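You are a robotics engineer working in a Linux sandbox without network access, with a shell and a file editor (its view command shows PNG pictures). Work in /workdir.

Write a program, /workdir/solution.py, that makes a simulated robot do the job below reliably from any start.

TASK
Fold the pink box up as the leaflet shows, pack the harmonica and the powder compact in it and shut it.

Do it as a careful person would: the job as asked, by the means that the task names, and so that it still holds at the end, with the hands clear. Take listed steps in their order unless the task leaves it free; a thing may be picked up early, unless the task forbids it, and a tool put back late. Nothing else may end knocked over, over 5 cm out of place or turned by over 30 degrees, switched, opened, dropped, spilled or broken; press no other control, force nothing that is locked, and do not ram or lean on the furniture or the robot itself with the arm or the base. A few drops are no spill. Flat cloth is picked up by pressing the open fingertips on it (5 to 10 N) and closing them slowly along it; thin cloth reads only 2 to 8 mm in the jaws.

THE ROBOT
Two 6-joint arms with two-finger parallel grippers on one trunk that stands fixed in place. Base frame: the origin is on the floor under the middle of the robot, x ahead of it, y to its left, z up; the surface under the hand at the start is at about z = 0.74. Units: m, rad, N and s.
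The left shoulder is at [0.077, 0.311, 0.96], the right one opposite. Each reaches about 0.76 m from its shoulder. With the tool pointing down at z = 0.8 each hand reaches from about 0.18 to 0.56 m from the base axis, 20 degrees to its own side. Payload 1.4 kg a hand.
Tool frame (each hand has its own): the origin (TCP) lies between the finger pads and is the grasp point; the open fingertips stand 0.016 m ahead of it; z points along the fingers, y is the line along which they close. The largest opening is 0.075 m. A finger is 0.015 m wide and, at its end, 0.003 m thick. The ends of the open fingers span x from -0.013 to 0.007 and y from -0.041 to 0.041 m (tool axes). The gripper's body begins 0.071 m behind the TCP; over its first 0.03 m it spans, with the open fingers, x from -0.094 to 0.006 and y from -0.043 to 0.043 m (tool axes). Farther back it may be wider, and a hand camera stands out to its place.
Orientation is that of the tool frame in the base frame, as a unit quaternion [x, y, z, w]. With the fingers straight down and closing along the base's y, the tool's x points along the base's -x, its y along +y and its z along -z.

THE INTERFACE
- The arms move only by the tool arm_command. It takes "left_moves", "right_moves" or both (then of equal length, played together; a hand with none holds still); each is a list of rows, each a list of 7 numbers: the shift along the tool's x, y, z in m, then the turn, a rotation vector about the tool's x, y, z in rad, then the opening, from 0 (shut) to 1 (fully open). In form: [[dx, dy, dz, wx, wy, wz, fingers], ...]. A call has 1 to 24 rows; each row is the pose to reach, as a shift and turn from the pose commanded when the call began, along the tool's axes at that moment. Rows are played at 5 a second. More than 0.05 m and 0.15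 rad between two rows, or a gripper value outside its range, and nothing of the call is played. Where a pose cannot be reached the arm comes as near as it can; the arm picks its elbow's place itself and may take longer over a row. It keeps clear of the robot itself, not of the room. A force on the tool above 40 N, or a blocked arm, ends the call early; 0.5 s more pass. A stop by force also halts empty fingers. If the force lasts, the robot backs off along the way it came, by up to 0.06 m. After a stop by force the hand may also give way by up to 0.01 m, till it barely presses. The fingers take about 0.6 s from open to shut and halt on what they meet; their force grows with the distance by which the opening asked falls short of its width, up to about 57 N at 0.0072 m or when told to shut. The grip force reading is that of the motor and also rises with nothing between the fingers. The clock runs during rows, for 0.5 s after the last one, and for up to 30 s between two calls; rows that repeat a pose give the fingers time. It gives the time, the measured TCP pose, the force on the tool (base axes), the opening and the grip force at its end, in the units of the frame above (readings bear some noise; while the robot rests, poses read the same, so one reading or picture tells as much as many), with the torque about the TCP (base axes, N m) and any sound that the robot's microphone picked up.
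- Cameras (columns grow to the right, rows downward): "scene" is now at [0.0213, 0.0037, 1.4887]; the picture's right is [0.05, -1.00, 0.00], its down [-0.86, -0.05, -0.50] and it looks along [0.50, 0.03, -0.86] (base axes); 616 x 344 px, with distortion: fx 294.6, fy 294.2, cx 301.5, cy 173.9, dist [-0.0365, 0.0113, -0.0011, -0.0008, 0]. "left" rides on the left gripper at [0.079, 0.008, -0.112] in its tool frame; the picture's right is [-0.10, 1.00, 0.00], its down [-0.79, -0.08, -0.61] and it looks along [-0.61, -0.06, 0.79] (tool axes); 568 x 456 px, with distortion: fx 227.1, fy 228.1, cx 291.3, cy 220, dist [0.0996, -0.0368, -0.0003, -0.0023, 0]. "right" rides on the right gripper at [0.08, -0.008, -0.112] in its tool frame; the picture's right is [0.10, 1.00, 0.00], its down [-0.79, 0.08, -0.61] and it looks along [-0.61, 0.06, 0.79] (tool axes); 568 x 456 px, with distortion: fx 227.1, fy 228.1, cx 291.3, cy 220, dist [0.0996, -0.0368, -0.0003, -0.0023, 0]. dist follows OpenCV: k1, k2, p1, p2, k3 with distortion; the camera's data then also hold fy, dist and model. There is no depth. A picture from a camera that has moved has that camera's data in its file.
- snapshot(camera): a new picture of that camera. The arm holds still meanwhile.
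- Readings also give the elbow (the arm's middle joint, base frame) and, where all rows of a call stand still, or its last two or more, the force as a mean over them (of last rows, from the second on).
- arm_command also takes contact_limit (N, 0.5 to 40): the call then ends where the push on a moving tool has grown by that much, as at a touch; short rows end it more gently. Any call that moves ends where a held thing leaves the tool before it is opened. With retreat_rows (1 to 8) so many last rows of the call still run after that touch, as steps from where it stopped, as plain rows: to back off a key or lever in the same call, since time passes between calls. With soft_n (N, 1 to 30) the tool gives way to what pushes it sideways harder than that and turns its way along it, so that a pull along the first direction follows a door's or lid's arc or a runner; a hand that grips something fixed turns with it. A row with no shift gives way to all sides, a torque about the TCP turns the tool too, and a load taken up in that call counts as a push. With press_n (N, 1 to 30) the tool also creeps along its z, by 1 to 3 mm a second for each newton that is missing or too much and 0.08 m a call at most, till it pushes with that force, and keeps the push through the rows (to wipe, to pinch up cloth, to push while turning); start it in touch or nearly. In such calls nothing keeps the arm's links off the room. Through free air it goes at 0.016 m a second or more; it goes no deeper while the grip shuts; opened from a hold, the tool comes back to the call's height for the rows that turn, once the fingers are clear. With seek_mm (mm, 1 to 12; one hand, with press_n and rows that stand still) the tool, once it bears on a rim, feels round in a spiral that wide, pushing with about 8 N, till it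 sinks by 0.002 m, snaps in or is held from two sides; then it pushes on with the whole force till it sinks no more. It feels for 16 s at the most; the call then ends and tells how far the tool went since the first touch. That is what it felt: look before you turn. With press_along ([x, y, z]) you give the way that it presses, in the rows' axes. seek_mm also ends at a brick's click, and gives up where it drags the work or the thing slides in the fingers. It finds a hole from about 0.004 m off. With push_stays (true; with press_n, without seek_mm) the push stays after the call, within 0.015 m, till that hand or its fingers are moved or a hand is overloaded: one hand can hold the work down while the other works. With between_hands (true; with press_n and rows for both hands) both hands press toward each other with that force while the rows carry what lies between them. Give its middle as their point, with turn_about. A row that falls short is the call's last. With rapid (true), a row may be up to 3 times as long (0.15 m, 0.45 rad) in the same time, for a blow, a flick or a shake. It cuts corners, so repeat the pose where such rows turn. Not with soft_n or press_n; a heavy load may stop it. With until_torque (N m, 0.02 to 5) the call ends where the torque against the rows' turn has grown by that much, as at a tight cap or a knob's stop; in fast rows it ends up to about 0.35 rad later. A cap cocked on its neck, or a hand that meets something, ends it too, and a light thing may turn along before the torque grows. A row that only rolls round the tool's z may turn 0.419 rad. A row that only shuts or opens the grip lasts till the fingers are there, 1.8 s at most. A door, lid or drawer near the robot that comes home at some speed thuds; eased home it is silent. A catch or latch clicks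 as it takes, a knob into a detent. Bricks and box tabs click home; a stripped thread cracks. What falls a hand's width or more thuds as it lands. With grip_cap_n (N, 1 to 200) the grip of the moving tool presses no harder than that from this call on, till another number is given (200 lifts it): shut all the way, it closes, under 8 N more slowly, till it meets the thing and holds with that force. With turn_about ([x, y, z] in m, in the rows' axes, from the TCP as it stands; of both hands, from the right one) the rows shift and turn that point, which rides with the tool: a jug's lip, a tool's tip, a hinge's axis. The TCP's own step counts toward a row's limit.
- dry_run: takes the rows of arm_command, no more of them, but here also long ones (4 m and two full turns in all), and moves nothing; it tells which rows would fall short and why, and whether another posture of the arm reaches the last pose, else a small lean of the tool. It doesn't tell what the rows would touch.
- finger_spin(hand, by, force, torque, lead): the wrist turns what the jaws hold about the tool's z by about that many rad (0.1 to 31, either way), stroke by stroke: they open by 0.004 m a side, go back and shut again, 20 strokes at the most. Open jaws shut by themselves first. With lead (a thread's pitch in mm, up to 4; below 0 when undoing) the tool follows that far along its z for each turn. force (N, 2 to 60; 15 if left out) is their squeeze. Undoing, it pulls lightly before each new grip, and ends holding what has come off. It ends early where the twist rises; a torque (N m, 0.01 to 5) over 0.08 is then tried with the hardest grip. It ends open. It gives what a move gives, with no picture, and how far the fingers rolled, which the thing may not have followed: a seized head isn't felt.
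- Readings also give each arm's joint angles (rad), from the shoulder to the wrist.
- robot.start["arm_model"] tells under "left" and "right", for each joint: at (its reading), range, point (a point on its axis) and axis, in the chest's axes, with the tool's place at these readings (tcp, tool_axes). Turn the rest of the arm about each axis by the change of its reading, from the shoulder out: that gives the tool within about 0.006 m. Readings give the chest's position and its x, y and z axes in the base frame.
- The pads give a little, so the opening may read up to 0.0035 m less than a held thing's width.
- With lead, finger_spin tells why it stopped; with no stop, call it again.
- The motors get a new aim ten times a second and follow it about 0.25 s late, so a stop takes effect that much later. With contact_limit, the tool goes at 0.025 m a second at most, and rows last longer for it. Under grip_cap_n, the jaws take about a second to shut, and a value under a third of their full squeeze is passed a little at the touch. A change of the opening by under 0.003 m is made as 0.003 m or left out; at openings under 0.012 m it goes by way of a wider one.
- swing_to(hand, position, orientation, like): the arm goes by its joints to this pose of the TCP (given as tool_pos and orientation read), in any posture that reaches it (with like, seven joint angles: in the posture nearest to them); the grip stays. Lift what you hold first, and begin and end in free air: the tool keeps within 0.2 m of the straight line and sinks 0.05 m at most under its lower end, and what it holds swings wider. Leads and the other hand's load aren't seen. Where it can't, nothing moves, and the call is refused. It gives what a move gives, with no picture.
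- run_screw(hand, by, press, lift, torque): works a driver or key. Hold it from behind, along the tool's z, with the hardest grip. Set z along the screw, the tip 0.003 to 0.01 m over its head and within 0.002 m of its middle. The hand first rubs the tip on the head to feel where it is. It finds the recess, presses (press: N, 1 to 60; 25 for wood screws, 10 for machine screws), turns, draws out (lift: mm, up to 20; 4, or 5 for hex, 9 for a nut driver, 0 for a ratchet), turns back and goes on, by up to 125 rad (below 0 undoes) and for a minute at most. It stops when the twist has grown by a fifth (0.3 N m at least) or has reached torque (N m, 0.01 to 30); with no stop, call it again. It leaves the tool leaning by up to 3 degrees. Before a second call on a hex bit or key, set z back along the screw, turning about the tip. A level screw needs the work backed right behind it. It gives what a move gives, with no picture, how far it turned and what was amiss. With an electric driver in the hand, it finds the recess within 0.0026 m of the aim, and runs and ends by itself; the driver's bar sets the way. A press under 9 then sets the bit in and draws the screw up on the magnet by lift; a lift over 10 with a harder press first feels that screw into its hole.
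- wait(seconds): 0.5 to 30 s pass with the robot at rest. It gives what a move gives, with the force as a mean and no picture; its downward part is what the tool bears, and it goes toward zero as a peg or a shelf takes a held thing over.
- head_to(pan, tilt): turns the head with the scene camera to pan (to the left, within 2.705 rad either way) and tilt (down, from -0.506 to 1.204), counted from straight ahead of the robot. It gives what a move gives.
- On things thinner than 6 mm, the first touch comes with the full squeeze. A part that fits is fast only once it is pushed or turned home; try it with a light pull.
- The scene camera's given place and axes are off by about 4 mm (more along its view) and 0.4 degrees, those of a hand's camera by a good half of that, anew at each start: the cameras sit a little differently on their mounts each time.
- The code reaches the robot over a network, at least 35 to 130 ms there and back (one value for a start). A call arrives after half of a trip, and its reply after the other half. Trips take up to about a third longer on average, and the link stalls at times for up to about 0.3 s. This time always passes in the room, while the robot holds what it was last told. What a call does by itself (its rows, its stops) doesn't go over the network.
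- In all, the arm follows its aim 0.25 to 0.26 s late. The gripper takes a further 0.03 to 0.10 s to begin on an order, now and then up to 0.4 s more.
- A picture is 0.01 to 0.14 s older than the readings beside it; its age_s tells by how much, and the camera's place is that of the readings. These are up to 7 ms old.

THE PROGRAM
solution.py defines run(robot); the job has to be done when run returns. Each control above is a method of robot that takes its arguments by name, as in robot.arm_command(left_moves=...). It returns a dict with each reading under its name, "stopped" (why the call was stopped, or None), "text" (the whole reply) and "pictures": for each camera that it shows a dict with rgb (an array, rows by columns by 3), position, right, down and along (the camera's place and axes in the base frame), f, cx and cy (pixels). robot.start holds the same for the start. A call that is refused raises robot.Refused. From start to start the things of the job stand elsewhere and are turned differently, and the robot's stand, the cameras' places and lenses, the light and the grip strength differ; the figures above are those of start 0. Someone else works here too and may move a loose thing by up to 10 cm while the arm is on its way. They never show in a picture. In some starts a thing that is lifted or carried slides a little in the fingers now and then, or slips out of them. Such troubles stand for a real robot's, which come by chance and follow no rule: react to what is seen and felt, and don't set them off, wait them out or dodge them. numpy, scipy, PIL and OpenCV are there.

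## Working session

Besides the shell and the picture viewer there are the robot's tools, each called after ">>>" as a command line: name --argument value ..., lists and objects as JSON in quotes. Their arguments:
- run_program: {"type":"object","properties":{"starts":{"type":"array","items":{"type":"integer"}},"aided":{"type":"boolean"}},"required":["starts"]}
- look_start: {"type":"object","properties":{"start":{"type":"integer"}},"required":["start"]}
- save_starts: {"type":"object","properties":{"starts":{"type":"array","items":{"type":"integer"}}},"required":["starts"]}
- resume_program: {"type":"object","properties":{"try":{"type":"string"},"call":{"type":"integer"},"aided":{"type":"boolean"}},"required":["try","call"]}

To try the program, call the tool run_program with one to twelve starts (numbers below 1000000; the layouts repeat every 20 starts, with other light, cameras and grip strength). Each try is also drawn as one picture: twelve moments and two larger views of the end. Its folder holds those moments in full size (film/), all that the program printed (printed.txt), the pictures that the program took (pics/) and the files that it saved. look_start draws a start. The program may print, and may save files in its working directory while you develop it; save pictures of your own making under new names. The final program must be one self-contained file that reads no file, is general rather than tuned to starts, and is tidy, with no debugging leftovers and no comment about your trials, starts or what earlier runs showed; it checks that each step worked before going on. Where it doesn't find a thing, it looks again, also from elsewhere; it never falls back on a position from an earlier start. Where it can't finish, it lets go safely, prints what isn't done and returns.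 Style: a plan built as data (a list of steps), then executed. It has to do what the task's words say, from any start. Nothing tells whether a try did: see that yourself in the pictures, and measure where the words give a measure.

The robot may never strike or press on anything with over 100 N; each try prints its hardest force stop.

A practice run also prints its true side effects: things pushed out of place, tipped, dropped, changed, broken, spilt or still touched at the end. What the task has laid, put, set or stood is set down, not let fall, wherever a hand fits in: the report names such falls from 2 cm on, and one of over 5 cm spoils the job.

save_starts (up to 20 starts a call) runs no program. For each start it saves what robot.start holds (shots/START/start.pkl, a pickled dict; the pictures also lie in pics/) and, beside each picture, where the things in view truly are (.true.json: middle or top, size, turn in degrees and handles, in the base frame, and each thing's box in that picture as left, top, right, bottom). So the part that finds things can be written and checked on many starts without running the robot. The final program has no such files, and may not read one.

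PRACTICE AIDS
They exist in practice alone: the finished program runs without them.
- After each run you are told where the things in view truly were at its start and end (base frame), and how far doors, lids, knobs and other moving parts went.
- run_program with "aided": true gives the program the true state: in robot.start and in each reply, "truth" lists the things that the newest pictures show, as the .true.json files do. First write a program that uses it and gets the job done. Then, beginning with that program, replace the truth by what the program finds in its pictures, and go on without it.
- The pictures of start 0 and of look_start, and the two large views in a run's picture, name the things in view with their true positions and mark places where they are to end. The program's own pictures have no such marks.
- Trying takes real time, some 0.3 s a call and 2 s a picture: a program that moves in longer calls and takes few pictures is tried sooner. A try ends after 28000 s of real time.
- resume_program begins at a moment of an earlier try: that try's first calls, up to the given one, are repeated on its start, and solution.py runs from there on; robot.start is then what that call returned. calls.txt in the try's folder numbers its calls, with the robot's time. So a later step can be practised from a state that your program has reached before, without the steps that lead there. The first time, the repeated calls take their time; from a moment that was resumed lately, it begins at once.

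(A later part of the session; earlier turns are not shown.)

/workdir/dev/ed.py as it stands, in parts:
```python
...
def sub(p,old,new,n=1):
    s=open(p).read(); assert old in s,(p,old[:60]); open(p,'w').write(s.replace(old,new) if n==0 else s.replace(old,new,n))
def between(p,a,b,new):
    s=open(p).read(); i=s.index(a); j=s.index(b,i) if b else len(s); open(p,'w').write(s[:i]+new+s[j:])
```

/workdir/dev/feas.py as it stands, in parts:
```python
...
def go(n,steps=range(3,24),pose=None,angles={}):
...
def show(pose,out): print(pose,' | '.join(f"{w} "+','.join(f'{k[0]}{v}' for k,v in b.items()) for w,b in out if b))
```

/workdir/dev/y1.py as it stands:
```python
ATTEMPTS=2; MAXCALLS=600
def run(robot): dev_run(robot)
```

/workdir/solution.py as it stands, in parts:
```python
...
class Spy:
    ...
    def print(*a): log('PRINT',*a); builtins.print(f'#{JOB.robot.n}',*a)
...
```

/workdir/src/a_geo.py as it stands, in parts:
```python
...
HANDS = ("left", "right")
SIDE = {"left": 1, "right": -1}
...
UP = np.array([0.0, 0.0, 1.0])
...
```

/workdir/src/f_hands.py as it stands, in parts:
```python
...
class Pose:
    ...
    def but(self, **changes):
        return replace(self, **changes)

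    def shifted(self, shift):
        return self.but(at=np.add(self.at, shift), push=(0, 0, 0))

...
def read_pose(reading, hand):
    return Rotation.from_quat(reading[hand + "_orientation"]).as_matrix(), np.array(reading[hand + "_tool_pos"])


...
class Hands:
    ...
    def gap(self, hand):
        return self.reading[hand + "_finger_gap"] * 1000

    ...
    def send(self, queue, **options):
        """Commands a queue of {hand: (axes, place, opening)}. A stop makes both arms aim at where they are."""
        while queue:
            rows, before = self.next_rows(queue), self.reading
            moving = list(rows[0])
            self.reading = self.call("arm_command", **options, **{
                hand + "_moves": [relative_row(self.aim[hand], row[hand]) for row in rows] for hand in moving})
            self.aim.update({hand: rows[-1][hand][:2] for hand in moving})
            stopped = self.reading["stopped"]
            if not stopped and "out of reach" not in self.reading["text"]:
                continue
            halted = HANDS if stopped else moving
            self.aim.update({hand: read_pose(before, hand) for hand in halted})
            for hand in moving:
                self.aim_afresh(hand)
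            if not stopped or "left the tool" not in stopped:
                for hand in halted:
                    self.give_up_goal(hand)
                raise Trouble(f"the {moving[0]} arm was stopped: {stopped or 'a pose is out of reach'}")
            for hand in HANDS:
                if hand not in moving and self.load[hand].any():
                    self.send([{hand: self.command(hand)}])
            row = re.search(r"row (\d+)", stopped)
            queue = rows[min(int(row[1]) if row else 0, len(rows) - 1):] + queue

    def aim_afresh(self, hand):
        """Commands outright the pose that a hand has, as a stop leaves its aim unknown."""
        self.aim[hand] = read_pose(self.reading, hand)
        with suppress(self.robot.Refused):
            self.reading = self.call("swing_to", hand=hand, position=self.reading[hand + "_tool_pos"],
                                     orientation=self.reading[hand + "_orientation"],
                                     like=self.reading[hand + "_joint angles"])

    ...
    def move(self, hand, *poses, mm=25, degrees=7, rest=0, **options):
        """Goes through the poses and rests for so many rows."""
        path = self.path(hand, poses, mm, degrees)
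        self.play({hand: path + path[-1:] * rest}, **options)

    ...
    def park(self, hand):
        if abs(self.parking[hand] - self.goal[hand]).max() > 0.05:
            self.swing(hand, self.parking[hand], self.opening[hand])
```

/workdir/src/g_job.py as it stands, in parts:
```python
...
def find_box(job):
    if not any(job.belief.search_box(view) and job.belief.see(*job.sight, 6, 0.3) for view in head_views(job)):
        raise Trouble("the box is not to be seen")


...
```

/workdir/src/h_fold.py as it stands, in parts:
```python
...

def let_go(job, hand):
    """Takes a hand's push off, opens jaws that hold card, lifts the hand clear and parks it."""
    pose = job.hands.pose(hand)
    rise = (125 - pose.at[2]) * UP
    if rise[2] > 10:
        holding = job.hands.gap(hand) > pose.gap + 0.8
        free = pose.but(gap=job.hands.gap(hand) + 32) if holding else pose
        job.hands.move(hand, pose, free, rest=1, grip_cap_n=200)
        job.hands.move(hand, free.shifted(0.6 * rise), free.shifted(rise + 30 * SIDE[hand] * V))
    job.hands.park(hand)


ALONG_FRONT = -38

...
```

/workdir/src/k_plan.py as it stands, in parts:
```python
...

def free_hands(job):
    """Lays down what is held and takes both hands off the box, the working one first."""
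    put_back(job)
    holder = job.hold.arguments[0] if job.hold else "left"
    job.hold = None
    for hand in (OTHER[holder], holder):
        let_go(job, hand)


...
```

```bash
cd /workdir; sed -i -E "s/slant = np.radians\([0-9.]+ \* back\)/slant = np.radians(1.05 * back)/" src/i_lid.py; python3 - <<'E'
exec(open('dev/ed.py').read())
between('src/h_fold.py','def let_go(','ALONG_FRONT =','''def let_go(job, hand):
    """Takes a hand's push off, opens jaws that hold card, lifts the hand clear and parks it."""
    pose = job.hands.pose(hand)
    holding = job.hands.gap(hand) > pose.gap + 0.8
    rise = max(125 - pose.at[2], 40 * holding) * UP
    if rise[2] > 10:
        free = pose.but(gap=job.hands.gap(hand) + 32) if holding else pose
        job.hands.move(hand, pose, free, rest=1, grip_cap_n=200)
        job.hands.move(hand, free.shifted(0.6 * rise), free.shifted(rise + 30 * SIDE[hand] * V))
    job.hands.park(hand)


''')
sub('src/f_hands.py','''            self.aim.update({hand: read_pose(before, hand) for hand in halted})
            for hand in moving:
                self.aim_afresh(hand)
''','''            for hand in halted:
                self.aim[hand] = read_pose(before, hand)
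                if hand in moving or np.linalg.norm(read_pose(self.reading, hand)[1] - self.aim[hand][1]) > 0.006:
                    self.aim_afresh(hand)
''')
sub('src/k_plan.py','''    free_hands(job)
    find_box(job)
    for argument''','''    free_hands(job)
    for hand in HANDS:
        job.hands.aim_afresh(hand)
    find_box(job)
    for argument''')
E
dev/mk.sh dev/y1.py; cd dev; OMP_NUM_THREADS=1 python3 -c "
from feas import *
G['MAXCALLS']=1e9
for n in (0,3,7,15): show(n,go(n,range(3,24)))
"
```

```text
0 21 h-49,m-38 | 22 h-106,m-102
3 14 m-5 | 17 m-6 | 19 c15 | 21 h-34,c16,m-24 | 22 h-95,m-93 | 23 c14
7 5 c14,s-7 | 7 c14 | 10 m-12 | 13 c-11 | 14 c-7,a12 | 21 h-22,m-11 | 22 h-109,m-105
15 21 h-70,c2,m-67 | 22 h-89,m-87 | 23 c16
```

```bash
cd /workdir; cat src/*.py > solution.py; python3 -m pyflakes solution.py 2>&1 | head; python3 -c "import solution; print(len(solution.PLAN))"
```

```text
python3.13: No module named pyflakes
24
```

>>> run_program --starts '[100,101,102,104,105,106,109,110,112,115]'

```text
start 100: the program ran to its end; ended at 704 s after 418 calls; force stops 0; side effects: none; picture: runs/099_start100/film.png
truly, at the start (base frame, m): pink box middle [0.389, -0.023, 0.741], turned 36.0 degrees; harmonica middle [0.61, 0.224, 0.749], turned -73.0 degrees; pink box inside top [0.388, -0.022, 0.743], turned 36.0 degrees; powder compact middle [0.628, -0.155, 0.748], turned -79.0 degrees; cedar ring middle [0.385, 0.505, 0.79], turned -81.0 degrees; folded orange t-shirt middle [0.386, 0.51, 0.771], turned -89.0 degrees; pink box left front ear middle [0.36, -0.171, 0.741], turned to -0.0 degrees (shut 90.0, open 0.0); folded red t-shirt middle [0.385, 0.502, 0.75], turned -91.0 degrees; pink box left side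 middle [0.299, -0.089, 0.741], turned to 0.0 degrees (shut 90.0, open 0.0); pink box front wall middle [0.452, -0.109, 0.741], turned to -0.0 degrees (shut 90.0, open 0.0); pink box wall top middle [0.471, -0.135, 0.741], turned to -0.0 degrees (shut 90.0, open 0.0); pink box inner wall middle [0.49, -0.162, 0.741], turned to -0.0 degrees (shut 90.0, open 0.0); pink box left back ear middle [0.239, -0.006, 0.741], turned to 0.0 degrees (shut 90.0, open 0.0); pink box right front ear middle [0.539, -0.04, 0.741], turned to -0.0 degrees (shut 90.0, open 0.0); cedar block middle [0.345, -0.435, 0.779], turned -73.0 degrees; folded grey shorts middle [0.386, -0.432, 0.763], turned -89.0 degrees
truly, at the end (base frame, m): pink box middle [0.367, -0.076, 0.741], turned -5.0 degrees; harmonica middle [0.365, -0.047, 0.752], turned -5.0 degrees; pink box inside top [0.367, -0.074, 0.743], turned -5.0 degrees; powder compact middle [0.628, -0.155, 0.748], turned -79.0 degrees; cedar block middle [0.345, -0.435, 0.779], turned -73.0 degrees; brush middle [0.42, -0.435, 0.784], turned -88.0 degrees; folded grey shorts middle [0.386, -0.432, 0.763], turned -89.0 degrees; pink box lid flap middle [0.389, 0.195, 0.82], turned to 75.3 degrees (shut 90.0, open 0.0); cedar ring middle [0.385, 0.505, 0.79], turned -81.0 degrees; folded black shorts middle [0.373, -0.442, 0.747], turned -91.0 degrees; folded orange t-shirt middle [0.386, 0.51, 0.771], turned -89.0 degrees; pink box wall top middle [0.361, -0.149, 0.801], turned to 89.9 degrees (shut 90.0, open 0.0); folded red t-shirt middle [0.385, 0.502, 0.75], turned -91.0 degrees; pink box left lid wing middle [0.307, 0.13, 0.799], turned to 91.5 degrees (shut 90.0, open 0.0); pink box left front ear middle [0.309, -0.145, 0.771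], turned to 89.6 degrees (shut 90.0, open 0.0); pink box front wall middle [0.361, -0.153, 0.771], turned to 89.5 degrees (shut 90.0, open 0.0)
truly, parts that move: pink box left front ear turns from 90 (shut) to 0 (open) degrees: -0 at the start, -32.8 to 162 on the way, 89.6 at the end; pink box left side turns from 90 (shut) to 0 (open) degrees: 0 at the start, 0 to 150.6 on the way, 89.4 at the end; pink box front wall turns from 90 (shut) to 0 (open) degrees: -0 at the start, -1.6 to 90.6 on the way, 89.5 at the end; pink box wall top turns from 90 (shut) to 0 (open) degrees: -0 at the start, -0.4 to 96.9 on the way, 89.9 at the end; pink box inner wall turns from 90 (shut) to 0 (open) degrees: -0 at the start, -0 to 110 on the way, 89.4 at the end; pink box left back ear turns from 90 (shut) to 0 (open) degrees: 0 at the start, -33.1 to 172.1 on the way, 90.3 at the end; pink box right front ear turns from 90 (shut) to 0 (open) degrees: -0 at the start, -33.7 to 155.8 on the way, 89.9 at the end; pink box right lid wing turns from 90 (shut) to 0 (open) degrees: 0 at the start, 0 to 172 on the way, 97.3 at the end
Trouble while trying to pack the powder compact: the powder compact is not where it was
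Trouble while trying to pack the powder compact: the powder compact does not stay put
Trouble while trying to pack the powder compact: the powder compact does not stay put
Not done: pack the powder compact; shut the lid

start 101: the program ran to its end; ended at 739 s after 431 calls; force stops 0; side effects: none; picture: runs/099_start101/film.png
truly, at the start (base frame, m): pink box middle [0.393, -0.014, 0.741], turned 14.0 degrees; harmonica middle [0.552, 0.121, 0.749], turned 92.0 degrees; pink box inside top [0.393, -0.012, 0.743], turned 14.0 degrees; powder compact middle [0.6, -0.224, 0.748], turned -90.0 degrees; cedar ring middle [0.335, 0.455, 0.79], turned -81.0 degrees; cedar block middle [0.295, -0.485, 0.779], turned -73.0 degrees; brush middle [0.37, -0.485, 0.784], turned -88.0 degrees; folded orange t-shirt middle [0.336, 0.46, 0.771], turned -89.0 degrees; folded grey shorts middle [0.336, -0.482, 0.763], turned -89.0 degrees; folded red t-shirt middle [0.335, 0.452, 0.75], turned -91.0 degrees; folded black shorts middle [0.323, -0.492, 0.747], turned -91.0 degrees; blue shorts middle [0.571, 0.43, 0.775], its own corners (two of the hem, then the upper outer ends) [[0.522, 0.446, 0.745], [0.564, 0.33, 0.745], [0.605, 0.378, 0.745], [0.602, 0.423, 0.745]], the middle of its top edge [0.665, 0.459, 0.749], 26% lying open; tub middle [0.567, 0.43, 0.777], turned -90.0 degrees; pink box lid flap middle [0.319, 0.281, 0.741], turned to 0.0 degrees (shut 90.0, open 0.0); green t-shirt middle [0.57, -0.451, 0.776], its own corners (two of the hem, then the upper outer ends) [[0.491, -0.455, 0.745], [0.563, -0.447, 0.745], [0.619, -0.549, 0.745], [0.515, -0.374, 0.745]], the middle of its top edge [0.654, -0.474, 0.749], 21% lying open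; white tray middle [0.567, -0.46, 0.765], turned -90.0 degrees
truly, at the end (base frame, m): pink box middle [0.372, -0.101, 0.741], turned -4.0 degrees; harmonica middle [0.371, -0.073, 0.752], turned 176.0 degrees; pink box inside top [0.372, -0.099, 0.743], turned -4.0 degrees; powder compact middle [0.371, -0.128, 0.751], turned -3.0 degrees; cedar ring middle [0.335, 0.455, 0.79], turned -81.0 degrees; folded orange t-shirt middle [0.336, 0.46, 0.771], turned -89.0 degrees; cedar block middle [0.295, -0.485, 0.779], turned -73.0 degrees; brush middle [0.37, -0.485, 0.784], turned -88.0 degrees; folded grey shorts middle [0.336, -0.482, 0.763], turned -89.0 degrees; folded red t-shirt middle [0.335, 0.452, 0.75], turned -91.0 degrees; pink box wall top middle [0.367, -0.174, 0.801], turned to 90.0 degrees (shut 90.0, open 0.0); folded black shorts middle [0.323, -0.492, 0.747], turned -91.0 degrees; pink box left front ear middle [0.315, -0.17, 0.771], turned to 89.6 degrees (shut 90.0, open 0.0); pink box front wall middle [0.367, -0.177, 0.771], turned to 89.5 degrees (shut 90.0, open 0.0); pink box lid flap middle [0.368, -0.166, 0.776], turned to 87.7 degrees (shut 90.0, open 0.0); pink box inner wall middle [0.367, -0.17, 0.771], turned to 89.3 degrees (shut 90.0, open 0.0)
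truly, parts that move: pink box lid flap turns from 90 (shut) to 0 (open) degrees: 0 at the start, 0 to 141.4 on the way, 87.7 at the end; pink box left front ear turns from 90 (shut) to 0 (open) degrees: -0 at the start, -32 to 162 on the way, 89.6 at the end; pink box inner wall turns from 90 (shut) to 0 (open) degrees: -0 at the start, -0 to 109.7 on the way, 89.3 at the end; pink box lid turns from 90 (shut) to 0 (open) degrees: 0 at the start, -5.4 to 93.8 on the way, 92.1 at the end; pink box right lid wing turns from 90 (shut) to 0 (open) degrees: 0 at the start, 0 to 172 on the way, 94.1 at the end; pink box left lid wing turns from 90 (shut) to 0 (open) degrees: 0 at the start, 0 to 172 on the way, 91.3 at the end; pink box back wall turns from 90 (shut) to 0 (open) degrees: -0 at the start, -2.3 to 90.5 on the way, 87.9 at the end; pink box right back ear turns from 90 (shut) to 0 (open) degrees: 0 at the start, -32.6 to 172 on the way, 89.5 at the end
The box is folded, packed and shut.

start 102: the program ran to its end; ended at 808 s after 470 calls; force stops 0; side effects: none; picture: runs/099_start102/film.png
truly, at the start (base frame, m): pink box middle [0.351, 0.049, 0.741], turned 17.0 degrees; harmonica middle [0.492, 0.267, 0.749], turned 100.0 degrees; pink box inside top [0.35, 0.051, 0.743], turned 17.0 degrees; powder compact middle [0.555, -0.123, 0.748], turned -64.0 degrees; cedar ring middle [0.285, 0.555, 0.79], turned -81.0 degrees; folded orange t-shirt middle [0.286, 0.56, 0.771], turned -89.0 degrees; folded red t-shirt middle [0.285, 0.552, 0.75], turned -91.0 degrees; brush middle [0.32, -0.385, 0.784], turned -88.0 degrees; cedar block middle [0.245, -0.385, 0.779], turned -73.0 degrees; folded grey shorts middle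 [0.286, -0.382, 0.763], turned -89.0 degrees; folded black shorts middle [0.273, -0.392, 0.747], turned -91.0 degrees; blue shorts middle [0.521, 0.53, 0.775], its own corners (two of the hem, then the upper outer ends) [[0.472, 0.546, 0.745], [0.514, 0.43, 0.745], [0.555, 0.478, 0.745], [0.552, 0.523, 0.745]], the middle of its top edge [0.615, 0.559, 0.749], 26% lying open; tub middle [0.517, 0.53, 0.777], turned -90.0 degrees; pink box lid flap middle [0.26, 0.339, 0.741], turned to 0.0 degrees (shut 90.0, open 0.0); green t-shirt middle [0.52, -0.351, 0.776], its own corners (two of the hem, then the upper outer ends) [[0.441, -0.355, 0.745], [0.513, -0.347, 0.745], [0.569, -0.449, 0.745], [0.465, -0.274, 0.745]], the middle of its top edge [0.604, -0.374, 0.749], 21% lying open; white tray middle [0.517, -0.36, 0.765], turned -90.0 degrees
truly, at the end (base frame, m): pink box middle [0.379, -0.021, 0.741], turned -4.0 degrees; harmonica middle [0.378, 0.008, 0.752], turned 176.0 degrees; powder compact middle [0.377, -0.047, 0.751], turned 23.0 degrees; brush middle [0.32, -0.385, 0.784], turned -88.0 degrees; cedar block middle [0.245, -0.385, 0.779], turned -73.0 degrees; folded grey shorts middle [0.286, -0.382, 0.763], turned -89.0 degrees; folded black shorts middle [0.273, -0.392, 0.747], turned -91.0 degrees; cedar ring middle [0.285, 0.555, 0.79], turned -81.0 degrees; folded orange t-shirt middle [0.286, 0.56, 0.771], turned -89.0 degrees; green t-shirt middle [0.52, -0.351, 0.776], its own corners (two of the hem, then the upper outer ends) [[0.441, -0.355, 0.745], [0.513, -0.347, 0.745], [0.569, -0.449, 0.745], [0.465, -0.274, 0.745]], the middle of its top edge [0.604, -0.374, 0.749], 21% lying open; folded red t-shirt middle [0.285, 0.552, 0.75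], turned -91.0 degrees; white tray middle [0.517, -0.36, 0.765], turned -90.0 degrees; pink box wall top middle [0.374, -0.094, 0.801], turned to 89.2 degrees (shut 90.0, open 0.0); pink box left front ear middle [0.322, -0.091, 0.771], turned to 89.6 degrees (shut 90.0, open 0.0); pink box front wall middle [0.374, -0.098, 0.771], turned to 89.5 degrees (shut 90.0, open 0.0); pink box inner wall middle [0.374, -0.091, 0.771], turned to 90.1 degrees (shut 90.0, open 0.0)
truly, parts that move: pink box lid flap turns from 90 (shut) to 0 (open) degrees: 0 at the start, 0 to 141.2 on the way, 87.5 at the end; pink box lid turns from 90 (shut) to 0 (open) degrees: 0 at the start, -5.6 to 92.9 on the way, 92.4 at the end; pink box right lid wing turns from 90 (shut) to 0 (open) degrees: 0 at the start, 0 to 172 on the way, 97.6 at the end; pink box left lid wing turns from 90 (shut) to 0 (open) degrees: 0 at the start, 0 to 172 on the way, 91.8 at the end; pink box back wall turns from 90 (shut) to 0 (open) degrees: -0 at the start, -2 to 90.4 on the way, 87.9 at the end; pink box right back ear turns from 90 (shut) to 0 (open) degrees: 0 at the start, -30.8 to 172.1 on the way, 89.9 at the end; pink box right side turns from 90 (shut) to 0 (open) degrees: -0 at the start, -0 to 150.1 on the way, 89.7 at the end; pink box left back ear turns from 90 (shut) to 0 (open) degrees: 0 at the start, -33.5 to 172.1 on the way, 90.5 at the end
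The box is folded, packed and shut.

start 104: the program ran to its end; ended at 716 s after 420 calls; force stops 0; side effects: none; picture: runs/099_start104/film.png
truly, at the start (base frame, m): pink box middle [0.399, 0.114, 0.741], turned 19.0 degrees; harmonica middle [0.577, 0.249, 0.749], turned 132.0 degrees; pink box inside top [0.398, 0.116, 0.743], turned 19.0 degrees; powder compact middle [0.606, -0.133, 0.748], turned -73.0 degrees; brush middle [0.37, -0.385, 0.784], turned -88.0 degrees; cedar block middle [0.295, -0.385, 0.779], turned -73.0 degrees; folded grey shorts middle [0.336, -0.382, 0.763], turned -89.0 degrees; folded black shorts middle [0.323, -0.392, 0.747], turned -91.0 degrees; pink box back wall middle [0.364, 0.214, 0.741], turned to -0.0 degrees (shut 90.0, open 0.0); pink box lid middle [0.331, 0.31, 0.741], turned to 0.0 degrees (shut 90.0, open 0.0); green t-shirt middle [0.57, -0.351, 0.776], its own corners (two of the hem, then the upper outer ends) [[0.491, -0.355, 0.745], [0.563, -0.347, 0.745], [0.619, -0.449, 0.745], [0.515, -0.274, 0.745]], the middle of its top edge [0.654, -0.374, 0.749], 21% lying open; pink box left lid wing middle [0.236, 0.28, 0.741], turned to 0.0 degrees (shut 90.0, open 0.0); pink box left back ear middle [0.26, 0.174, 0.741], turned to 0.0 degrees (shut 90.0, open 0.0); white tray middle [0.567, -0.36, 0.765], turned -90.0 degrees; pink box right lid wing middle [0.423, 0.346, 0.741], turned to 0.0 degrees (shut 90.0, open 0.0); pink box lid flap middle [0.299, 0.401, 0.741], turned to 0.0 degrees (shut 90.0, open 0.0)
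truly, at the end (base frame, m): pink box middle [0.37, -0.023, 0.741], turned -4.0 degrees; harmonica middle [0.366, 0.006, 0.752], turned 177.0 degrees; pink box inside top [0.37, -0.022, 0.743], turned -4.0 degrees; powder compact middle [0.366, -0.049, 0.751], turned -7.0 degrees; cedar block middle [0.295, -0.385, 0.779], turned -73.0 degrees; brush middle [0.37, -0.385, 0.784], turned -88.0 degrees; folded grey shorts middle [0.336, -0.382, 0.763], turned -89.0 degrees; folded black shorts middle [0.323, -0.392, 0.747], turned -91.0 degrees; cedar ring middle [0.335, 0.555, 0.79], turned -81.0 degrees; folded orange t-shirt middle [0.336, 0.56, 0.771], turned -89.0 degrees; folded red t-shirt middle [0.335, 0.552, 0.75], turned -91.0 degrees; pink box wall top middle [0.364, -0.097, 0.801], turned to 82.1 degrees (shut 90.0, open 0.0); green t-shirt middle [0.57, -0.351, 0.776], its own corners (two of the hem, then the upper outer ends) [[0.491, -0.355, 0.745], [0.563, -0.347, 0.745], [0.619, -0.449, 0.745], [0.515, -0.274, 0.745]], the middle of its top edge [0.654, -0.374, 0.749], 21% lying open; pink box left front ear middle [0.312, -0.093, 0.771], turned to 89.6 degrees (shut 90.0, open 0.0); pink box front wall middle [0.364, -0.1, 0.771], turned to 89.6 degrees (shut 90.0, open 0.0); pink box inner wall middle [0.365, -0.093, 0.772], turned to 97.2 degrees (shut 90.0, open 0.0)
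truly, parts that move: pink box back wall turns from 90 (shut) to 0 (open) degrees: -0 at the start, -1.2 to 90.5 on the way, 87.9 at the end; pink box lid turns from 90 (shut) to 0 (open) degrees: 0 at the start, -5.7 to 92.4 on the way, 92.4 at the end; pink box left lid wing turns from 90 (shut) to 0 (open) degrees: 0 at the start, 0 to 172 on the way, 91.6 at the end; pink box left back ear turns from 90 (shut) to 0 (open) degrees: 0 at the start, -32.3 to 172.1 on the way, 89.9 at the end; pink box right lid wing turns from 90 (shut) to 0 (open) degrees: 0 at the start, 0 to 172 on the way, 97.5 at the end; pink box lid flap turns from 90 (shut) to 0 (open) degrees: 0 at the start, 0 to 138.5 on the way, 87.5 at the end; pink box right back ear turns from 90 (shut) to 0 (open) degrees: 0 at the start, -28.6 to 172.1 on the way, 89.5 at the end; pink box left side turns from 90 (shut) to 0 (open) degrees: -0 at the start, -0 to 150.4 on the way, 89.6 at the end
The box is folded, packed and shut.

start 105: the program ran to its end; ended at 771 s after 442 calls; force stops 0; side effects: none; picture: runs/099_start105/film.png
truly, at the start (base frame, m): pink box middle [0.324, -0.017, 0.741], turned 27.0 degrees; harmonica middle [0.487, 0.274, 0.749], turned -79.0 degrees; pink box inside top [0.323, -0.015, 0.743], turned 27.0 degrees; powder compact middle [0.518, -0.156, 0.748], turned -71.0 degrees; cedar ring middle [0.285, 0.555, 0.79], turned -81.0 degrees; folded orange t-shirt middle [0.286, 0.56, 0.771], turned -89.0 degrees; folded red t-shirt middle [0.285, 0.552, 0.75], turned -91.0 degrees; cedar block middle [0.245, -0.385, 0.779], turned -73.0 degrees; brush middle [0.32, -0.385, 0.784], turned -88.0 degrees; folded grey shorts middle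 [0.286, -0.382, 0.763], turned -89.0 degrees; folded black shorts middle [0.273, -0.392, 0.747], turned -91.0 degrees; pink box lid flap middle [0.186, 0.254, 0.741], turned to 0.0 degrees (shut 90.0, open 0.0); blue shorts middle [0.521, 0.53, 0.775], its own corners (two of the hem, then the upper outer ends) [[0.472, 0.546, 0.745], [0.514, 0.43, 0.745], [0.555, 0.478, 0.745], [0.552, 0.523, 0.745]], the middle of its top edge [0.615, 0.559, 0.749], 26% lying open; tub middle [0.517, 0.53, 0.777], turned -90.0 degrees; pink box right lid wing middle [0.317, 0.216, 0.741], turned to 0.0 degrees (shut 90.0, open 0.0); green t-shirt middle [0.52, -0.351, 0.776], its own corners (two of the hem, then the upper outer ends) [[0.441, -0.355, 0.745], [0.513, -0.347, 0.745], [0.569, -0.449, 0.745], [0.465, -0.274, 0.745]], the middle of its top edge [0.604, -0.374, 0.749], 21% lying open
truly, at the end (base frame, m): pink box middle [0.376, -0.016, 0.741], turned -4.0 degrees; harmonica middle [0.37, 0.016, 0.752], turned -4.0 degrees; powder compact middle [0.374, -0.039, 0.751], turned 35.0 degrees; brush middle [0.32, -0.385, 0.784], turned -88.0 degrees; cedar block middle [0.245, -0.385, 0.779], turned -73.0 degrees; folded grey shorts middle [0.286, -0.382, 0.763], turned -89.0 degrees; folded black shorts middle [0.273, -0.392, 0.747], turned -91.0 degrees; cedar ring middle [0.285, 0.555, 0.79], turned -81.0 degrees; folded orange t-shirt middle [0.286, 0.56, 0.771], turned -89.0 degrees; folded red t-shirt middle [0.285, 0.552, 0.75], turned -91.0 degrees; green t-shirt middle [0.52, -0.351, 0.776], its own corners (two of the hem, then the upper outer ends) [[0.441, -0.355, 0.745], [0.513, -0.347, 0.745], [0.569, -0.449, 0.745], [0.465, -0.274, 0.745]], the middle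 of its top edge [0.604, -0.374, 0.749], 21% lying open; white tray middle [0.517, -0.36, 0.765], turned -90.0 degrees; pink box wall top middle [0.371, -0.089, 0.8], turned to 91.6 degrees (shut 90.0, open 0.0); pink box left front ear middle [0.318, -0.085, 0.771], turned to 89.6 degrees (shut 90.0, open 0.0); blue shorts middle [0.521, 0.53, 0.775], its own corners (two of the hem, then the upper outer ends) [[0.472, 0.546, 0.745], [0.514, 0.43, 0.745], [0.555, 0.478, 0.745], [0.552, 0.523, 0.745]], the middle of its top edge [0.615, 0.559, 0.749], 26% lying open; pink box front wall middle [0.37, -0.092, 0.771], turned to 89.5 degrees (shut 90.0, open 0.0)
truly, parts that move: pink box lid flap turns from 90 (shut) to 0 (open) degrees: 0 at the start, 0 to 136.8 on the way, 87.4 at the end; pink box right lid wing turns from 90 (shut) to 0 (open) degrees: 0 at the start, 0 to 172 on the way, 97.3 at the end; pink box left front ear turns from 90 (shut) to 0 (open) degrees: -0 at the start, -34.7 to 162.5 on the way, 89.6 at the end; pink box lid turns from 90 (shut) to 0 (open) degrees: -0 at the start, -9.5 to 93.7 on the way, 92.4 at the end; pink box back wall turns from 90 (shut) to 0 (open) degrees: -0 at the start, -1.9 to 90.4 on the way, 87.9 at the end; pink box right back ear turns from 90 (shut) to 0 (open) degrees: 0 at the start, -29.8 to 172.1 on the way, 89.5 at the end; pink box right side turns from 90 (shut) to 0 (open) degrees: -0 at the start, -0 to 149.6 on the way, 89.7 at the end; pink box left back ear turns from 90 (shut) to 0 (open) degrees: 0 at the start, -35 to 172.1 on the way, 90 at the end
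The box is folded, packed and shut.

start 106: the program ran to its end; ended at 778 s after 453 calls; force stops 0; side effects: none; picture: runs/099_start106/film.png
truly, at the start (base frame, m): pink box middle [0.325, -0.097, 0.741], turned 26.0 degrees; harmonica middle [0.525, 0.135, 0.749], turned 163.0 degrees; pink box inside top [0.324, -0.096, 0.743], turned 26.0 degrees; powder compact middle [0.547, -0.206, 0.748], turned -85.0 degrees; cedar ring middle [0.285, 0.455, 0.79], turned -81.0 degrees; folded orange t-shirt middle [0.286, 0.46, 0.771], turned -89.0 degrees; folded red t-shirt middle [0.285, 0.452, 0.75], turned -91.0 degrees; pink box left front ear middle [0.271, -0.239, 0.741], turned to -0.0 degrees (shut 90.0, open 0.0); pink box front wall middle [0.372, -0.192, 0.741], turned to -0.0 degrees (shut 90.0, open 0.0); pink box wall top middle [0.387, -0.222, 0.741], turned to -0.0 degrees (shut 90.0, open 0.0); pink box inner wall middle [0.402, -0.251, 0.741], turned to -0.0 degrees (shut 90.0, open 0.0); pink box left side middle [0.226, -0.147, 0.741], turned to -0.0 degrees (shut 90.0, open 0.0); pink box right front ear middle [0.47, -0.14, 0.741], turned to -0.0 degrees (shut 90.0, open 0.0); blue shorts middle [0.521, 0.43, 0.775], its own corners (two of the hem, then the upper outer ends) [[0.472, 0.446, 0.745], [0.514, 0.33, 0.745], [0.555, 0.378, 0.745], [0.552, 0.423, 0.745]], the middle of its top edge [0.615, 0.459, 0.749], 26% lying open; pink box right side middle [0.425, -0.048, 0.741], turned to -0.0 degrees (shut 90.0, open 0.0); tub middle [0.517, 0.43, 0.777], turned -90.0 degrees
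truly, at the end (base frame, m): pink box middle [0.375, -0.101, 0.741], turned -4.0 degrees; harmonica middle [0.371, -0.071, 0.752], turned 176.0 degrees; pink box inside top [0.375, -0.099, 0.743], turned -4.0 degrees; powder compact middle [0.373, -0.125, 0.751], turned -80.0 degrees; cedar ring middle [0.285, 0.455, 0.79], turned -81.0 degrees; folded orange t-shirt middle [0.286, 0.46, 0.771], turned -89.0 degrees; brush middle [0.32, -0.485, 0.784], turned -88.0 degrees; cedar block middle [0.245, -0.485, 0.779], turned -73.0 degrees; folded grey shorts middle [0.286, -0.482, 0.763], turned -89.0 degrees; folded red t-shirt middle [0.285, 0.452, 0.75], turned -91.0 degrees; pink box wall top middle [0.37, -0.174, 0.8], turned to 90.6 degrees (shut 90.0, open 0.0); folded black shorts middle [0.273, -0.492, 0.747], turned -91.0 degrees; pink box left front ear middle [0.318, -0.17, 0.771], turned to 89.6 degrees (shut 90.0, open 0.0); pink box front wall middle [0.37, -0.177, 0.771], turned to 89.5 degrees (shut 90.0, open 0.0); pink box inner wall middle [0.37, -0.17, 0.771], turned to 88.7 degrees (shut 90.0, open 0.0); pink box lid flap middle [0.37, -0.166, 0.775], turned to 87.5 degrees (shut 90.0, open 0.0)
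truly, parts that move: pink box left front ear turns from 90 (shut) to 0 (open) degrees: -0 at the start, -42.1 to 162 on the way, 89.6 at the end; pink box front wall turns from 90 (shut) to 0 (open) degrees: -0 at the start, -1.2 to 90.5 on the way, 89.5 at the end; pink box wall top turns from 90 (shut) to 0 (open) degrees: -0 at the start, -0.4 to 98 on the way, 90.6 at the end; pink box inner wall turns from 90 (shut) to 0 (open) degrees: -0 at the start, -0 to 110.3 on the way, 88.7 at the end; pink box left side turns from 90 (shut) to 0 (open) degrees: -0 at the start, -0 to 153.1 on the way, 89.7 at the end; pink box right front ear turns from 90 (shut) to 0 (open) degrees: -0 at the start, -33.2 to 158.3 on the way, 89.6 at the end; pink box right side turns from 90 (shut) to 0 (open) degrees: -0 at the start, -0 to 150.7 on the way, 89.7 at the end; pink box right back ear turns from 90 (shut) to 0 (open) degrees: 0 at the start, -33.5 to 172.1 on the way, 89.5 at the end
The box is folded, packed and shut.

start 109: the program ran to its end; ended at 795 s after 471 calls; force stops 0; side effects: none; picture: runs/099_start109/film.png
truly, at the start (base frame, m): pink box middle [0.331, -0.015, 0.741], turned 0.0 degrees; harmonica middle [0.513, 0.227, 0.749], turned 18.0 degrees; pink box inside top [0.331, -0.013, 0.743], turned 0.0 degrees; powder compact middle [0.532, -0.206, 0.748], turned -120.0 degrees; cedar ring middle [0.285, 0.505, 0.79], turned -81.0 degrees; folded orange t-shirt middle [0.286, 0.51, 0.771], turned -89.0 degrees; folded red t-shirt middle [0.285, 0.502, 0.75], turned -91.0 degrees; cedar block middle [0.245, -0.435, 0.779], turned -73.0 degrees; brush middle [0.32, -0.435, 0.784], turned -88.0 degrees; folded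 grey shorts middle [0.286, -0.432, 0.763], turned -89.0 degrees; folded black shorts middle [0.273, -0.442, 0.747], turned -91.0 degrees; pink box lid flap middle [0.333, 0.289, 0.741], turned to 0.0 degrees (shut 90.0, open 0.0); blue shorts middle [0.521, 0.48, 0.775], its own corners (two of the hem, then the upper outer ends) [[0.472, 0.496, 0.745], [0.514, 0.38, 0.745], [0.555, 0.428, 0.745], [0.552, 0.473, 0.745]], the middle of its top edge [0.615, 0.509, 0.749], 26% lying open; tub middle [0.517, 0.48, 0.777], turned -90.0 degrees; green t-shirt middle [0.52, -0.401, 0.776], its own corners (two of the hem, then the upper outer ends) [[0.441, -0.405, 0.745], [0.513, -0.397, 0.745], [0.569, -0.499, 0.745], [0.465, -0.324, 0.745]], the middle of its top edge [0.604, -0.424, 0.749], 21% lying open; pink box left lid wing middle [0.233, 0.197, 0.741], turned to 0.0 degrees (shut 90.0, open 0.0)
truly, at the end (base frame, m): pink box middle [0.367, -0.059, 0.741], turned -4.0 degrees; harmonica middle [0.364, -0.028, 0.752], turned -3.0 degrees; powder compact middle [0.362, -0.089, 0.751], turned -94.0 degrees; brush middle [0.32, -0.435, 0.784], turned -88.0 degrees; cedar block middle [0.245, -0.435, 0.779], turned -73.0 degrees; folded grey shorts middle [0.286, -0.432, 0.763], turned -89.0 degrees; cedar ring middle [0.285, 0.505, 0.79], turned -81.0 degrees; folded black shorts middle [0.273, -0.442, 0.747], turned -91.0 degrees; folded orange t-shirt middle [0.286, 0.51, 0.771], turned -89.0 degrees; folded red t-shirt middle [0.285, 0.502, 0.75], turned -91.0 degrees; pink box wall top middle [0.362, -0.132, 0.801], turned to 81.4 degrees (shut 90.0, open 0.0); green t-shirt middle [0.52, -0.401, 0.776], its own corners (two of the hem, then the upper outer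 ends) [[0.441, -0.405, 0.745], [0.513, -0.397, 0.745], [0.569, -0.499, 0.745], [0.465, -0.324, 0.745]], the middle of its top edge [0.604, -0.424, 0.749], 21% lying open; pink box left front ear middle [0.31, -0.129, 0.771], turned to 89.6 degrees (shut 90.0, open 0.0); pink box front wall middle [0.362, -0.136, 0.771], turned to 89.6 degrees (shut 90.0, open 0.0); pink box inner wall middle [0.362, -0.129, 0.772], turned to 97.9 degrees (shut 90.0, open 0.0); pink box lid flap middle [0.362, -0.124, 0.775], turned to 87.7 degrees (shut 90.0, open 0.0)
truly, parts that move: pink box lid flap turns from 90 (shut) to 0 (open) degrees: 0 at the start, 0 to 141.3 on the way, 87.7 at the end; pink box left lid wing turns from 90 (shut) to 0 (open) degrees: 0 at the start, 0 to 172 on the way, 91.7 at the end; pink box inner wall turns from 90 (shut) to 0 (open) degrees: -0 at the start, -0 to 117.2 on the way, 97.9 at the end; pink box wall top turns from 90 (shut) to 0 (open) degrees: -0 at the start, -0.4 to 85.7 on the way, 81.4 at the end; pink box lid turns from 90 (shut) to 0 (open) degrees: 0 at the start, -4.5 to 92.2 on the way, 92.2 at the end; pink box back wall turns from 90 (shut) to 0 (open) degrees: -0 at the start, -1.7 to 90.5 on the way, 87.9 at the end; pink box left back ear turns from 90 (shut) to 0 (open) degrees: 0 at the start, -30.5 to 172.1 on the way, 89.8 at the end; pink box right back ear turns from 90 (shut) to 0 (open) degrees: 0 at the start, -31 to 172.1 on the way, 89.5 at the end
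The box is folded, packed and shut.

start 110: the program ran to its end; ended at 711 s after 412 calls; force stops 0; side effects: none; picture: runs/099_start110/film.png
truly, at the start (base frame, m): pink box middle [0.351, 0.054, 0.741], turned 23.0 degrees; harmonica middle [0.589, 0.187, 0.749], turned -7.0 degrees; pink box inside top [0.35, 0.056, 0.743], turned 23.0 degrees; powder compact middle [0.608, -0.156, 0.748], turned -63.0 degrees; cedar ring middle [0.335, 0.505, 0.79], turned -81.0 degrees; brush middle [0.37, -0.435, 0.784], turned -88.0 degrees; folded orange t-shirt middle [0.336, 0.51, 0.771], turned -89.0 degrees; cedar block middle [0.295, -0.435, 0.779], turned -73.0 degrees; folded grey shorts middle [0.336, -0.432, 0.763], turned -89.0 degrees; folded red t-shirt middle [0.335, 0.502, 0.75], turned -91.0 degrees; folded black shorts middle [0.323, -0.442, 0.747], turned -91.0 degrees; green t-shirt middle [0.57, -0.401, 0.776], its own corners (two of the hem, then the upper outer ends) [[0.491, -0.405, 0.745], [0.563, -0.397, 0.745], [0.619, -0.499, 0.745], [0.515, -0.324, 0.745]], the middle of its top edge [0.654, -0.424, 0.749], 21% lying open; pink box lid flap middle [0.232, 0.333, 0.741], turned to 0.0 degrees (shut 90.0, open 0.0); white tray middle [0.567, -0.41, 0.765], turned -90.0 degrees; blue shorts middle [0.571, 0.48, 0.775], its own corners (two of the hem, then the upper outer ends) [[0.522, 0.496, 0.745], [0.564, 0.38, 0.745], [0.605, 0.428, 0.745], [0.602, 0.473, 0.745]], the middle of its top edge [0.665, 0.509, 0.749], 26% lying open; tub middle [0.567, 0.48, 0.777], turned -90.0 degrees
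truly, at the end (base frame, m): pink box middle [0.372, -0.062, 0.741], turned -5.0 degrees; harmonica middle [0.368, -0.031, 0.752], turned -5.0 degrees; cedar block middle [0.295, -0.435, 0.779], turned -73.0 degrees; brush middle [0.37, -0.435, 0.784], turned -88.0 degrees; folded grey shorts middle [0.336, -0.432, 0.763], turned -89.0 degrees; cedar ring middle [0.335, 0.505, 0.79], turned -81.0 degrees; folded black shorts middle [0.323, -0.442, 0.747], turned -91.0 degrees; folded orange t-shirt middle [0.336, 0.51, 0.771], turned -89.0 degrees; folded red t-shirt middle [0.335, 0.502, 0.75], turned -91.0 degrees; pink box wall top middle [0.366, -0.135, 0.801], turned to 83.1 degrees (shut 90.0, open 0.0); pink box left front ear middle [0.314, -0.131, 0.771], turned to 89.6 degrees (shut 90.0, open 0.0); pink box front wall middle [0.366, -0.139, 0.771], turned to 89.6 degrees (shut 90.0, open 0.0); pink box inner wall middle [0.366, -0.131, 0.772], turned to 96.2 degrees (shut 90.0, open 0.0); pink box lid flap middle [0.367, -0.127, 0.775], turned to 87.7 degrees (shut 90.0, open 0.0); green t-shirt middle [0.57, -0.401, 0.776], its own corners (two of the hem, then the upper outer ends) [[0.491, -0.405, 0.745], [0.563, -0.397, 0.745], [0.619, -0.499, 0.745], [0.515, -0.324, 0.745]], the middle of its top edge [0.654, -0.424, 0.749], 21% lying open; white tray middle [0.567, -0.41, 0.765], turned -90.0 degrees
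truly, parts that move: pink box lid flap turns from 90 (shut) to 0 (open) degrees: 0 at the start, 0 to 142.3 on the way, 87.7 at the end; pink box right lid wing turns from 90 (shut) to 0 (open) degrees: 0 at the start, 0 to 172 on the way, 97.5 at the end; pink box lid turns from 90 (shut) to 0 (open) degrees: -0 at the start, -5.2 to 93 on the way, 92.2 at the end; pink box left lid wing turns from 90 (shut) to 0 (open) degrees: 0 at the start, 0 to 172 on the way, 92 at the end; pink box right back ear turns from 90 (shut) to 0 (open) degrees: 0 at the start, -32.6 to 172 on the way, 89.5 at the end; pink box back wall turns from 90 (shut) to 0 (open) degrees: -0 at the start, -1 to 90.4 on the way, 87.9 at the end; pink box right side turns from 90 (shut) to 0 (open) degrees: -0 at the start, -0 to 150.5 on the way, 89.9 at the end; pink box left back ear turns from 90 (shut) to 0 (open) degrees: 0 at the start, -37 to 172.1 on the way, 90.4 at the end
The box is folded, packed and shut.

start 112: the program ran to its end; ended at 798 s after 463 calls; force stops 1, the hardest at 40 N; side effects: none; picture: runs/099_start112/film.png
truly, at the start (base frame, m): pink box middle [0.345, -0.061, 0.741], turned 7.0 degrees; harmonica middle [0.579, 0.163, 0.749], turned -152.0 degrees; pink box inside top [0.345, -0.059, 0.743], turned 7.0 degrees; powder compact middle [0.607, -0.176, 0.748], turned -69.0 degrees; cedar ring middle [0.335, 0.455, 0.79], turned -81.0 degrees; pink box front wall middle [0.359, -0.166, 0.741], turned to -0.0 degrees (shut 90.0, open 0.0); pink box wall top middle [0.363, -0.199, 0.741], turned to -0.0 degrees (shut 90.0, open 0.0); pink box inner wall middle [0.367, -0.231, 0.741], turned to -0.0 degrees (shut 90.0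, open 0.0); folded orange t-shirt middle [0.336, 0.46, 0.771], turned -89.0 degrees; pink box left front ear middle [0.248, -0.177, 0.741], turned to -0.0 degrees (shut 90.0, open 0.0); pink box right front ear middle [0.468, -0.148, 0.741], turned to -0.0 degrees (shut 90.0, open 0.0); folded red t-shirt middle [0.335, 0.452, 0.75], turned -91.0 degrees; pink box left side middle [0.235, -0.075, 0.741], turned to -0.0 degrees (shut 90.0, open 0.0); pink box right side middle [0.455, -0.046, 0.741], turned to -0.0 degrees (shut 90.0, open 0.0); pink box back wall middle [0.332, 0.045, 0.741], turned to -0.0 degrees (shut 90.0, open 0.0); pink box lid flap middle [0.306, 0.24, 0.741], turned to 0.0 degrees (shut 90.0, open 0.0)
truly, at the end (base frame, m): pink box middle [0.375, -0.088, 0.741], turned -5.0 degrees; harmonica middle [0.375, -0.059, 0.752], turned 174.0 degrees; cedar ring middle [0.335, 0.455, 0.79], turned -81.0 degrees; folded orange t-shirt middle [0.336, 0.46, 0.771], turned -89.0 degrees; cedar block middle [0.295, -0.485, 0.779], turned -73.0 degrees; brush middle [0.37, -0.485, 0.784], turned -88.0 degrees; folded grey shorts middle [0.336, -0.482, 0.763], turned -89.0 degrees; folded red t-shirt middle [0.335, 0.452, 0.75], turned -91.0 degrees; folded black shorts middle [0.323, -0.492, 0.747], turned -91.0 degrees; pink box wall top middle [0.369, -0.161, 0.801], turned to 89.8 degrees (shut 90.0, open 0.0); pink box left front ear middle [0.317, -0.157, 0.771], turned to 89.6 degrees (shut 90.0, open 0.0); pink box front wall middle [0.368, -0.165, 0.771], turned to 89.5 degrees (shut 90.0, open 0.0); pink box inner wall middle [0.369, -0.158, 0.771], turned to 89.5 degrees (shut 90.0, open 0.0); pink box lid flap middle [0.369, -0.153,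 0.775], turned to 87.6 degrees (shut 90.0, open 0.0); pink box lid middle [0.376, -0.081, 0.8], turned to 92.2 degrees (shut 90.0, open 0.0); pink box left lid wing middle [0.299, -0.078, 0.778], turned to 91.7 degrees (shut 90.0, open 0.0)
truly, parts that move: pink box front wall turns from 90 (shut) to 0 (open) degrees: -0 at the start, -0.6 to 90.8 on the way, 89.5 at the end; pink box wall top turns from 90 (shut) to 0 (open) degrees: -0 at the start, -0.4 to 97.7 on the way, 89.8 at the end; pink box inner wall turns from 90 (shut) to 0 (open) degrees: -0 at the start, -0 to 107.9 on the way, 89.5 at the end; pink box left front ear turns from 90 (shut) to 0 (open) degrees: -0 at the start, -33.9 to 161.9 on the way, 89.6 at the end; pink box right front ear turns from 90 (shut) to 0 (open) degrees: -0 at the start, -37.1 to 155.8 on the way, 89.6 at the end; pink box left side turns from 90 (shut) to 0 (open) degrees: -0 at the start, -0 to 150.9 on the way, 89.7 at the end; pink box right side turns from 90 (shut) to 0 (open) degrees: -0 at the start, -0 to 151.8 on the way, 89.6 at the end; pink box back wall turns from 90 (shut) to 0 (open) degrees: -0 at the start, -0.6 to 90.4 on the way, 87.9 at the end
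Trouble while trying to fold the near wing: the left arm was stopped: stopped in row 3 (left hand): the force on the tool passed its limit at 40 N (the readings are from after the stop); the commanded pose is now the measured one
The box is folded, packed and shut.

start 115: the program ran to its end; ended at 717 s after 408 calls; force stops 0; side effects: harmonica was dropped, not set down; harmonica was let fall 6 cm into its place; picture: runs/099_start115/film.png
truly, at the start (base frame, m): pink box middle [0.346, 0.005, 0.741], turned 11.0 degrees; harmonica middle [0.534, 0.226, 0.749], turned -171.0 degrees; pink box inside top [0.346, 0.007, 0.743], turned 11.0 degrees; powder compact middle [0.552, -0.183, 0.748], turned -84.0 degrees; brush middle [0.32, -0.485, 0.784], turned -88.0 degrees; cedar ring middle [0.285, 0.455, 0.79], turned -81.0 degrees; cedar block middle [0.245, -0.485, 0.779], turned -73.0 degrees; folded grey shorts middle [0.286, -0.482, 0.763], turned -89.0 degrees; folded orange t-shirt middle [0.286, 0.46, 0.771], turned -89.0 degrees; folded black shorts middle [0.273, -0.492, 0.747], turned -91.0 degrees; folded red t-shirt middle [0.285, 0.452, 0.75], turned -91.0 degrees; green t-shirt middle [0.52, -0.451, 0.776], its own corners (two of the hem, then the upper outer ends) [[0.441, -0.455, 0.745], [0.513, -0.447, 0.745], [0.569, -0.549, 0.745], [0.465, -0.374, 0.745]], the middle of its top edge [0.604, -0.474, 0.749], 21% lying open; white tray middle [0.517, -0.46, 0.765], turned -90.0 degrees; pink box lid flap middle [0.287, 0.303, 0.741], turned to 0.0 degrees (shut 90.0, open 0.0); blue shorts middle [0.521, 0.43, 0.775], its own corners (two of the hem, then the upper outer ends) [[0.472, 0.446, 0.745], [0.514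, 0.33, 0.745], [0.555, 0.378, 0.745], [0.552, 0.423, 0.745]], the middle of its top edge [0.615, 0.459, 0.749], 26% lying open; tub middle [0.517, 0.43, 0.777], turned -90.0 degrees
truly, at the end (base frame, m): pink box middle [0.372, -0.105, 0.741], turned -4.0 degrees; harmonica middle [0.529, 0.229, 0.749], turned 110.0 degrees; pink box inside top [0.373, -0.104, 0.743], turned -4.0 degrees; powder compact middle [0.556, -0.197, 0.748], turned -124.0 degrees; cedar ring middle [0.285, 0.455, 0.79], turned -81.0 degrees; folded orange t-shirt middle [0.286, 0.46, 0.771], turned -89.0 degrees; brush middle [0.32, -0.485, 0.784], turned -88.0 degrees; cedar block middle [0.245, -0.485, 0.779], turned -73.0 degrees; folded grey shorts middle [0.286, -0.482, 0.763], turned -89.0 degrees; folded red t-shirt middle [0.285, 0.452, 0.75], turned -91.0 degrees; pink box wall top middle [0.367, -0.179, 0.8], turned to 92.5 degrees (shut 90.0, open 0.0); pink box lid flap middle [0.392, 0.162, 0.825], turned to 77.0 degrees (shut 90.0, open 0.0); folded black shorts middle [0.273, -0.492, 0.747], turned -91.0 degrees; pink box left front ear middle [0.315, -0.175, 0.771], turned to 89.6 degrees (shut 90.0, open 0.0); pink box front wall middle [0.367, -0.182, 0.771], turned to 89.5 degrees (shut 90.0, open 0.0); pink box inner wall middle [0.367, -0.175, 0.771], turned to 86.8 degrees (shut 90.0, open 0.0)
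truly, parts that move: pink box lid flap turns from 90 (shut) to 0 (open) degrees: 0 at the start, 0 to 144 on the way, 77 at the end; pink box inner wall turns from 90 (shut) to 0 (open) degrees: -0 at the start, -0 to 107.4 on the way, 86.8 at the end; pink box lid turns from 90 (shut) to 0 (open) degrees: 0 at the start, -5.7 to 8.3 on the way, -1.1 at the end; pink box right lid wing turns from 90 (shut) to 0 (open) degrees: 0 at the start, 0 to 172 on the way, 98.2 at the end; pink box left lid wing turns from 90 (shut) to 0 (open) degrees: 0 at the start, 0 to 172 on the way, 91.4 at the end; pink box back wall turns from 90 (shut) to 0 (open) degrees: -0 at the start, -0.7 to 65 on the way, 17.6 at the end; pink box right back ear turns from 90 (shut) to 0 (open) degrees: 0 at the start, -33.8 to 172.1 on the way, 90.6 at the end; pink box right side turns from 90 (shut) to 0 (open) degrees: -0 at the start, -0 to 150.8 on the way, 89.8 at the end
Trouble while trying to pack the harmonica: the harmonica is not in the jaws
Trouble while trying to pack the harmonica: the harmonica is not where it was
Trouble while trying to pack the harmonica: the harmonica is not where it was
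Not done: pack the harmonica; pack the powder compact; shut the lid
```

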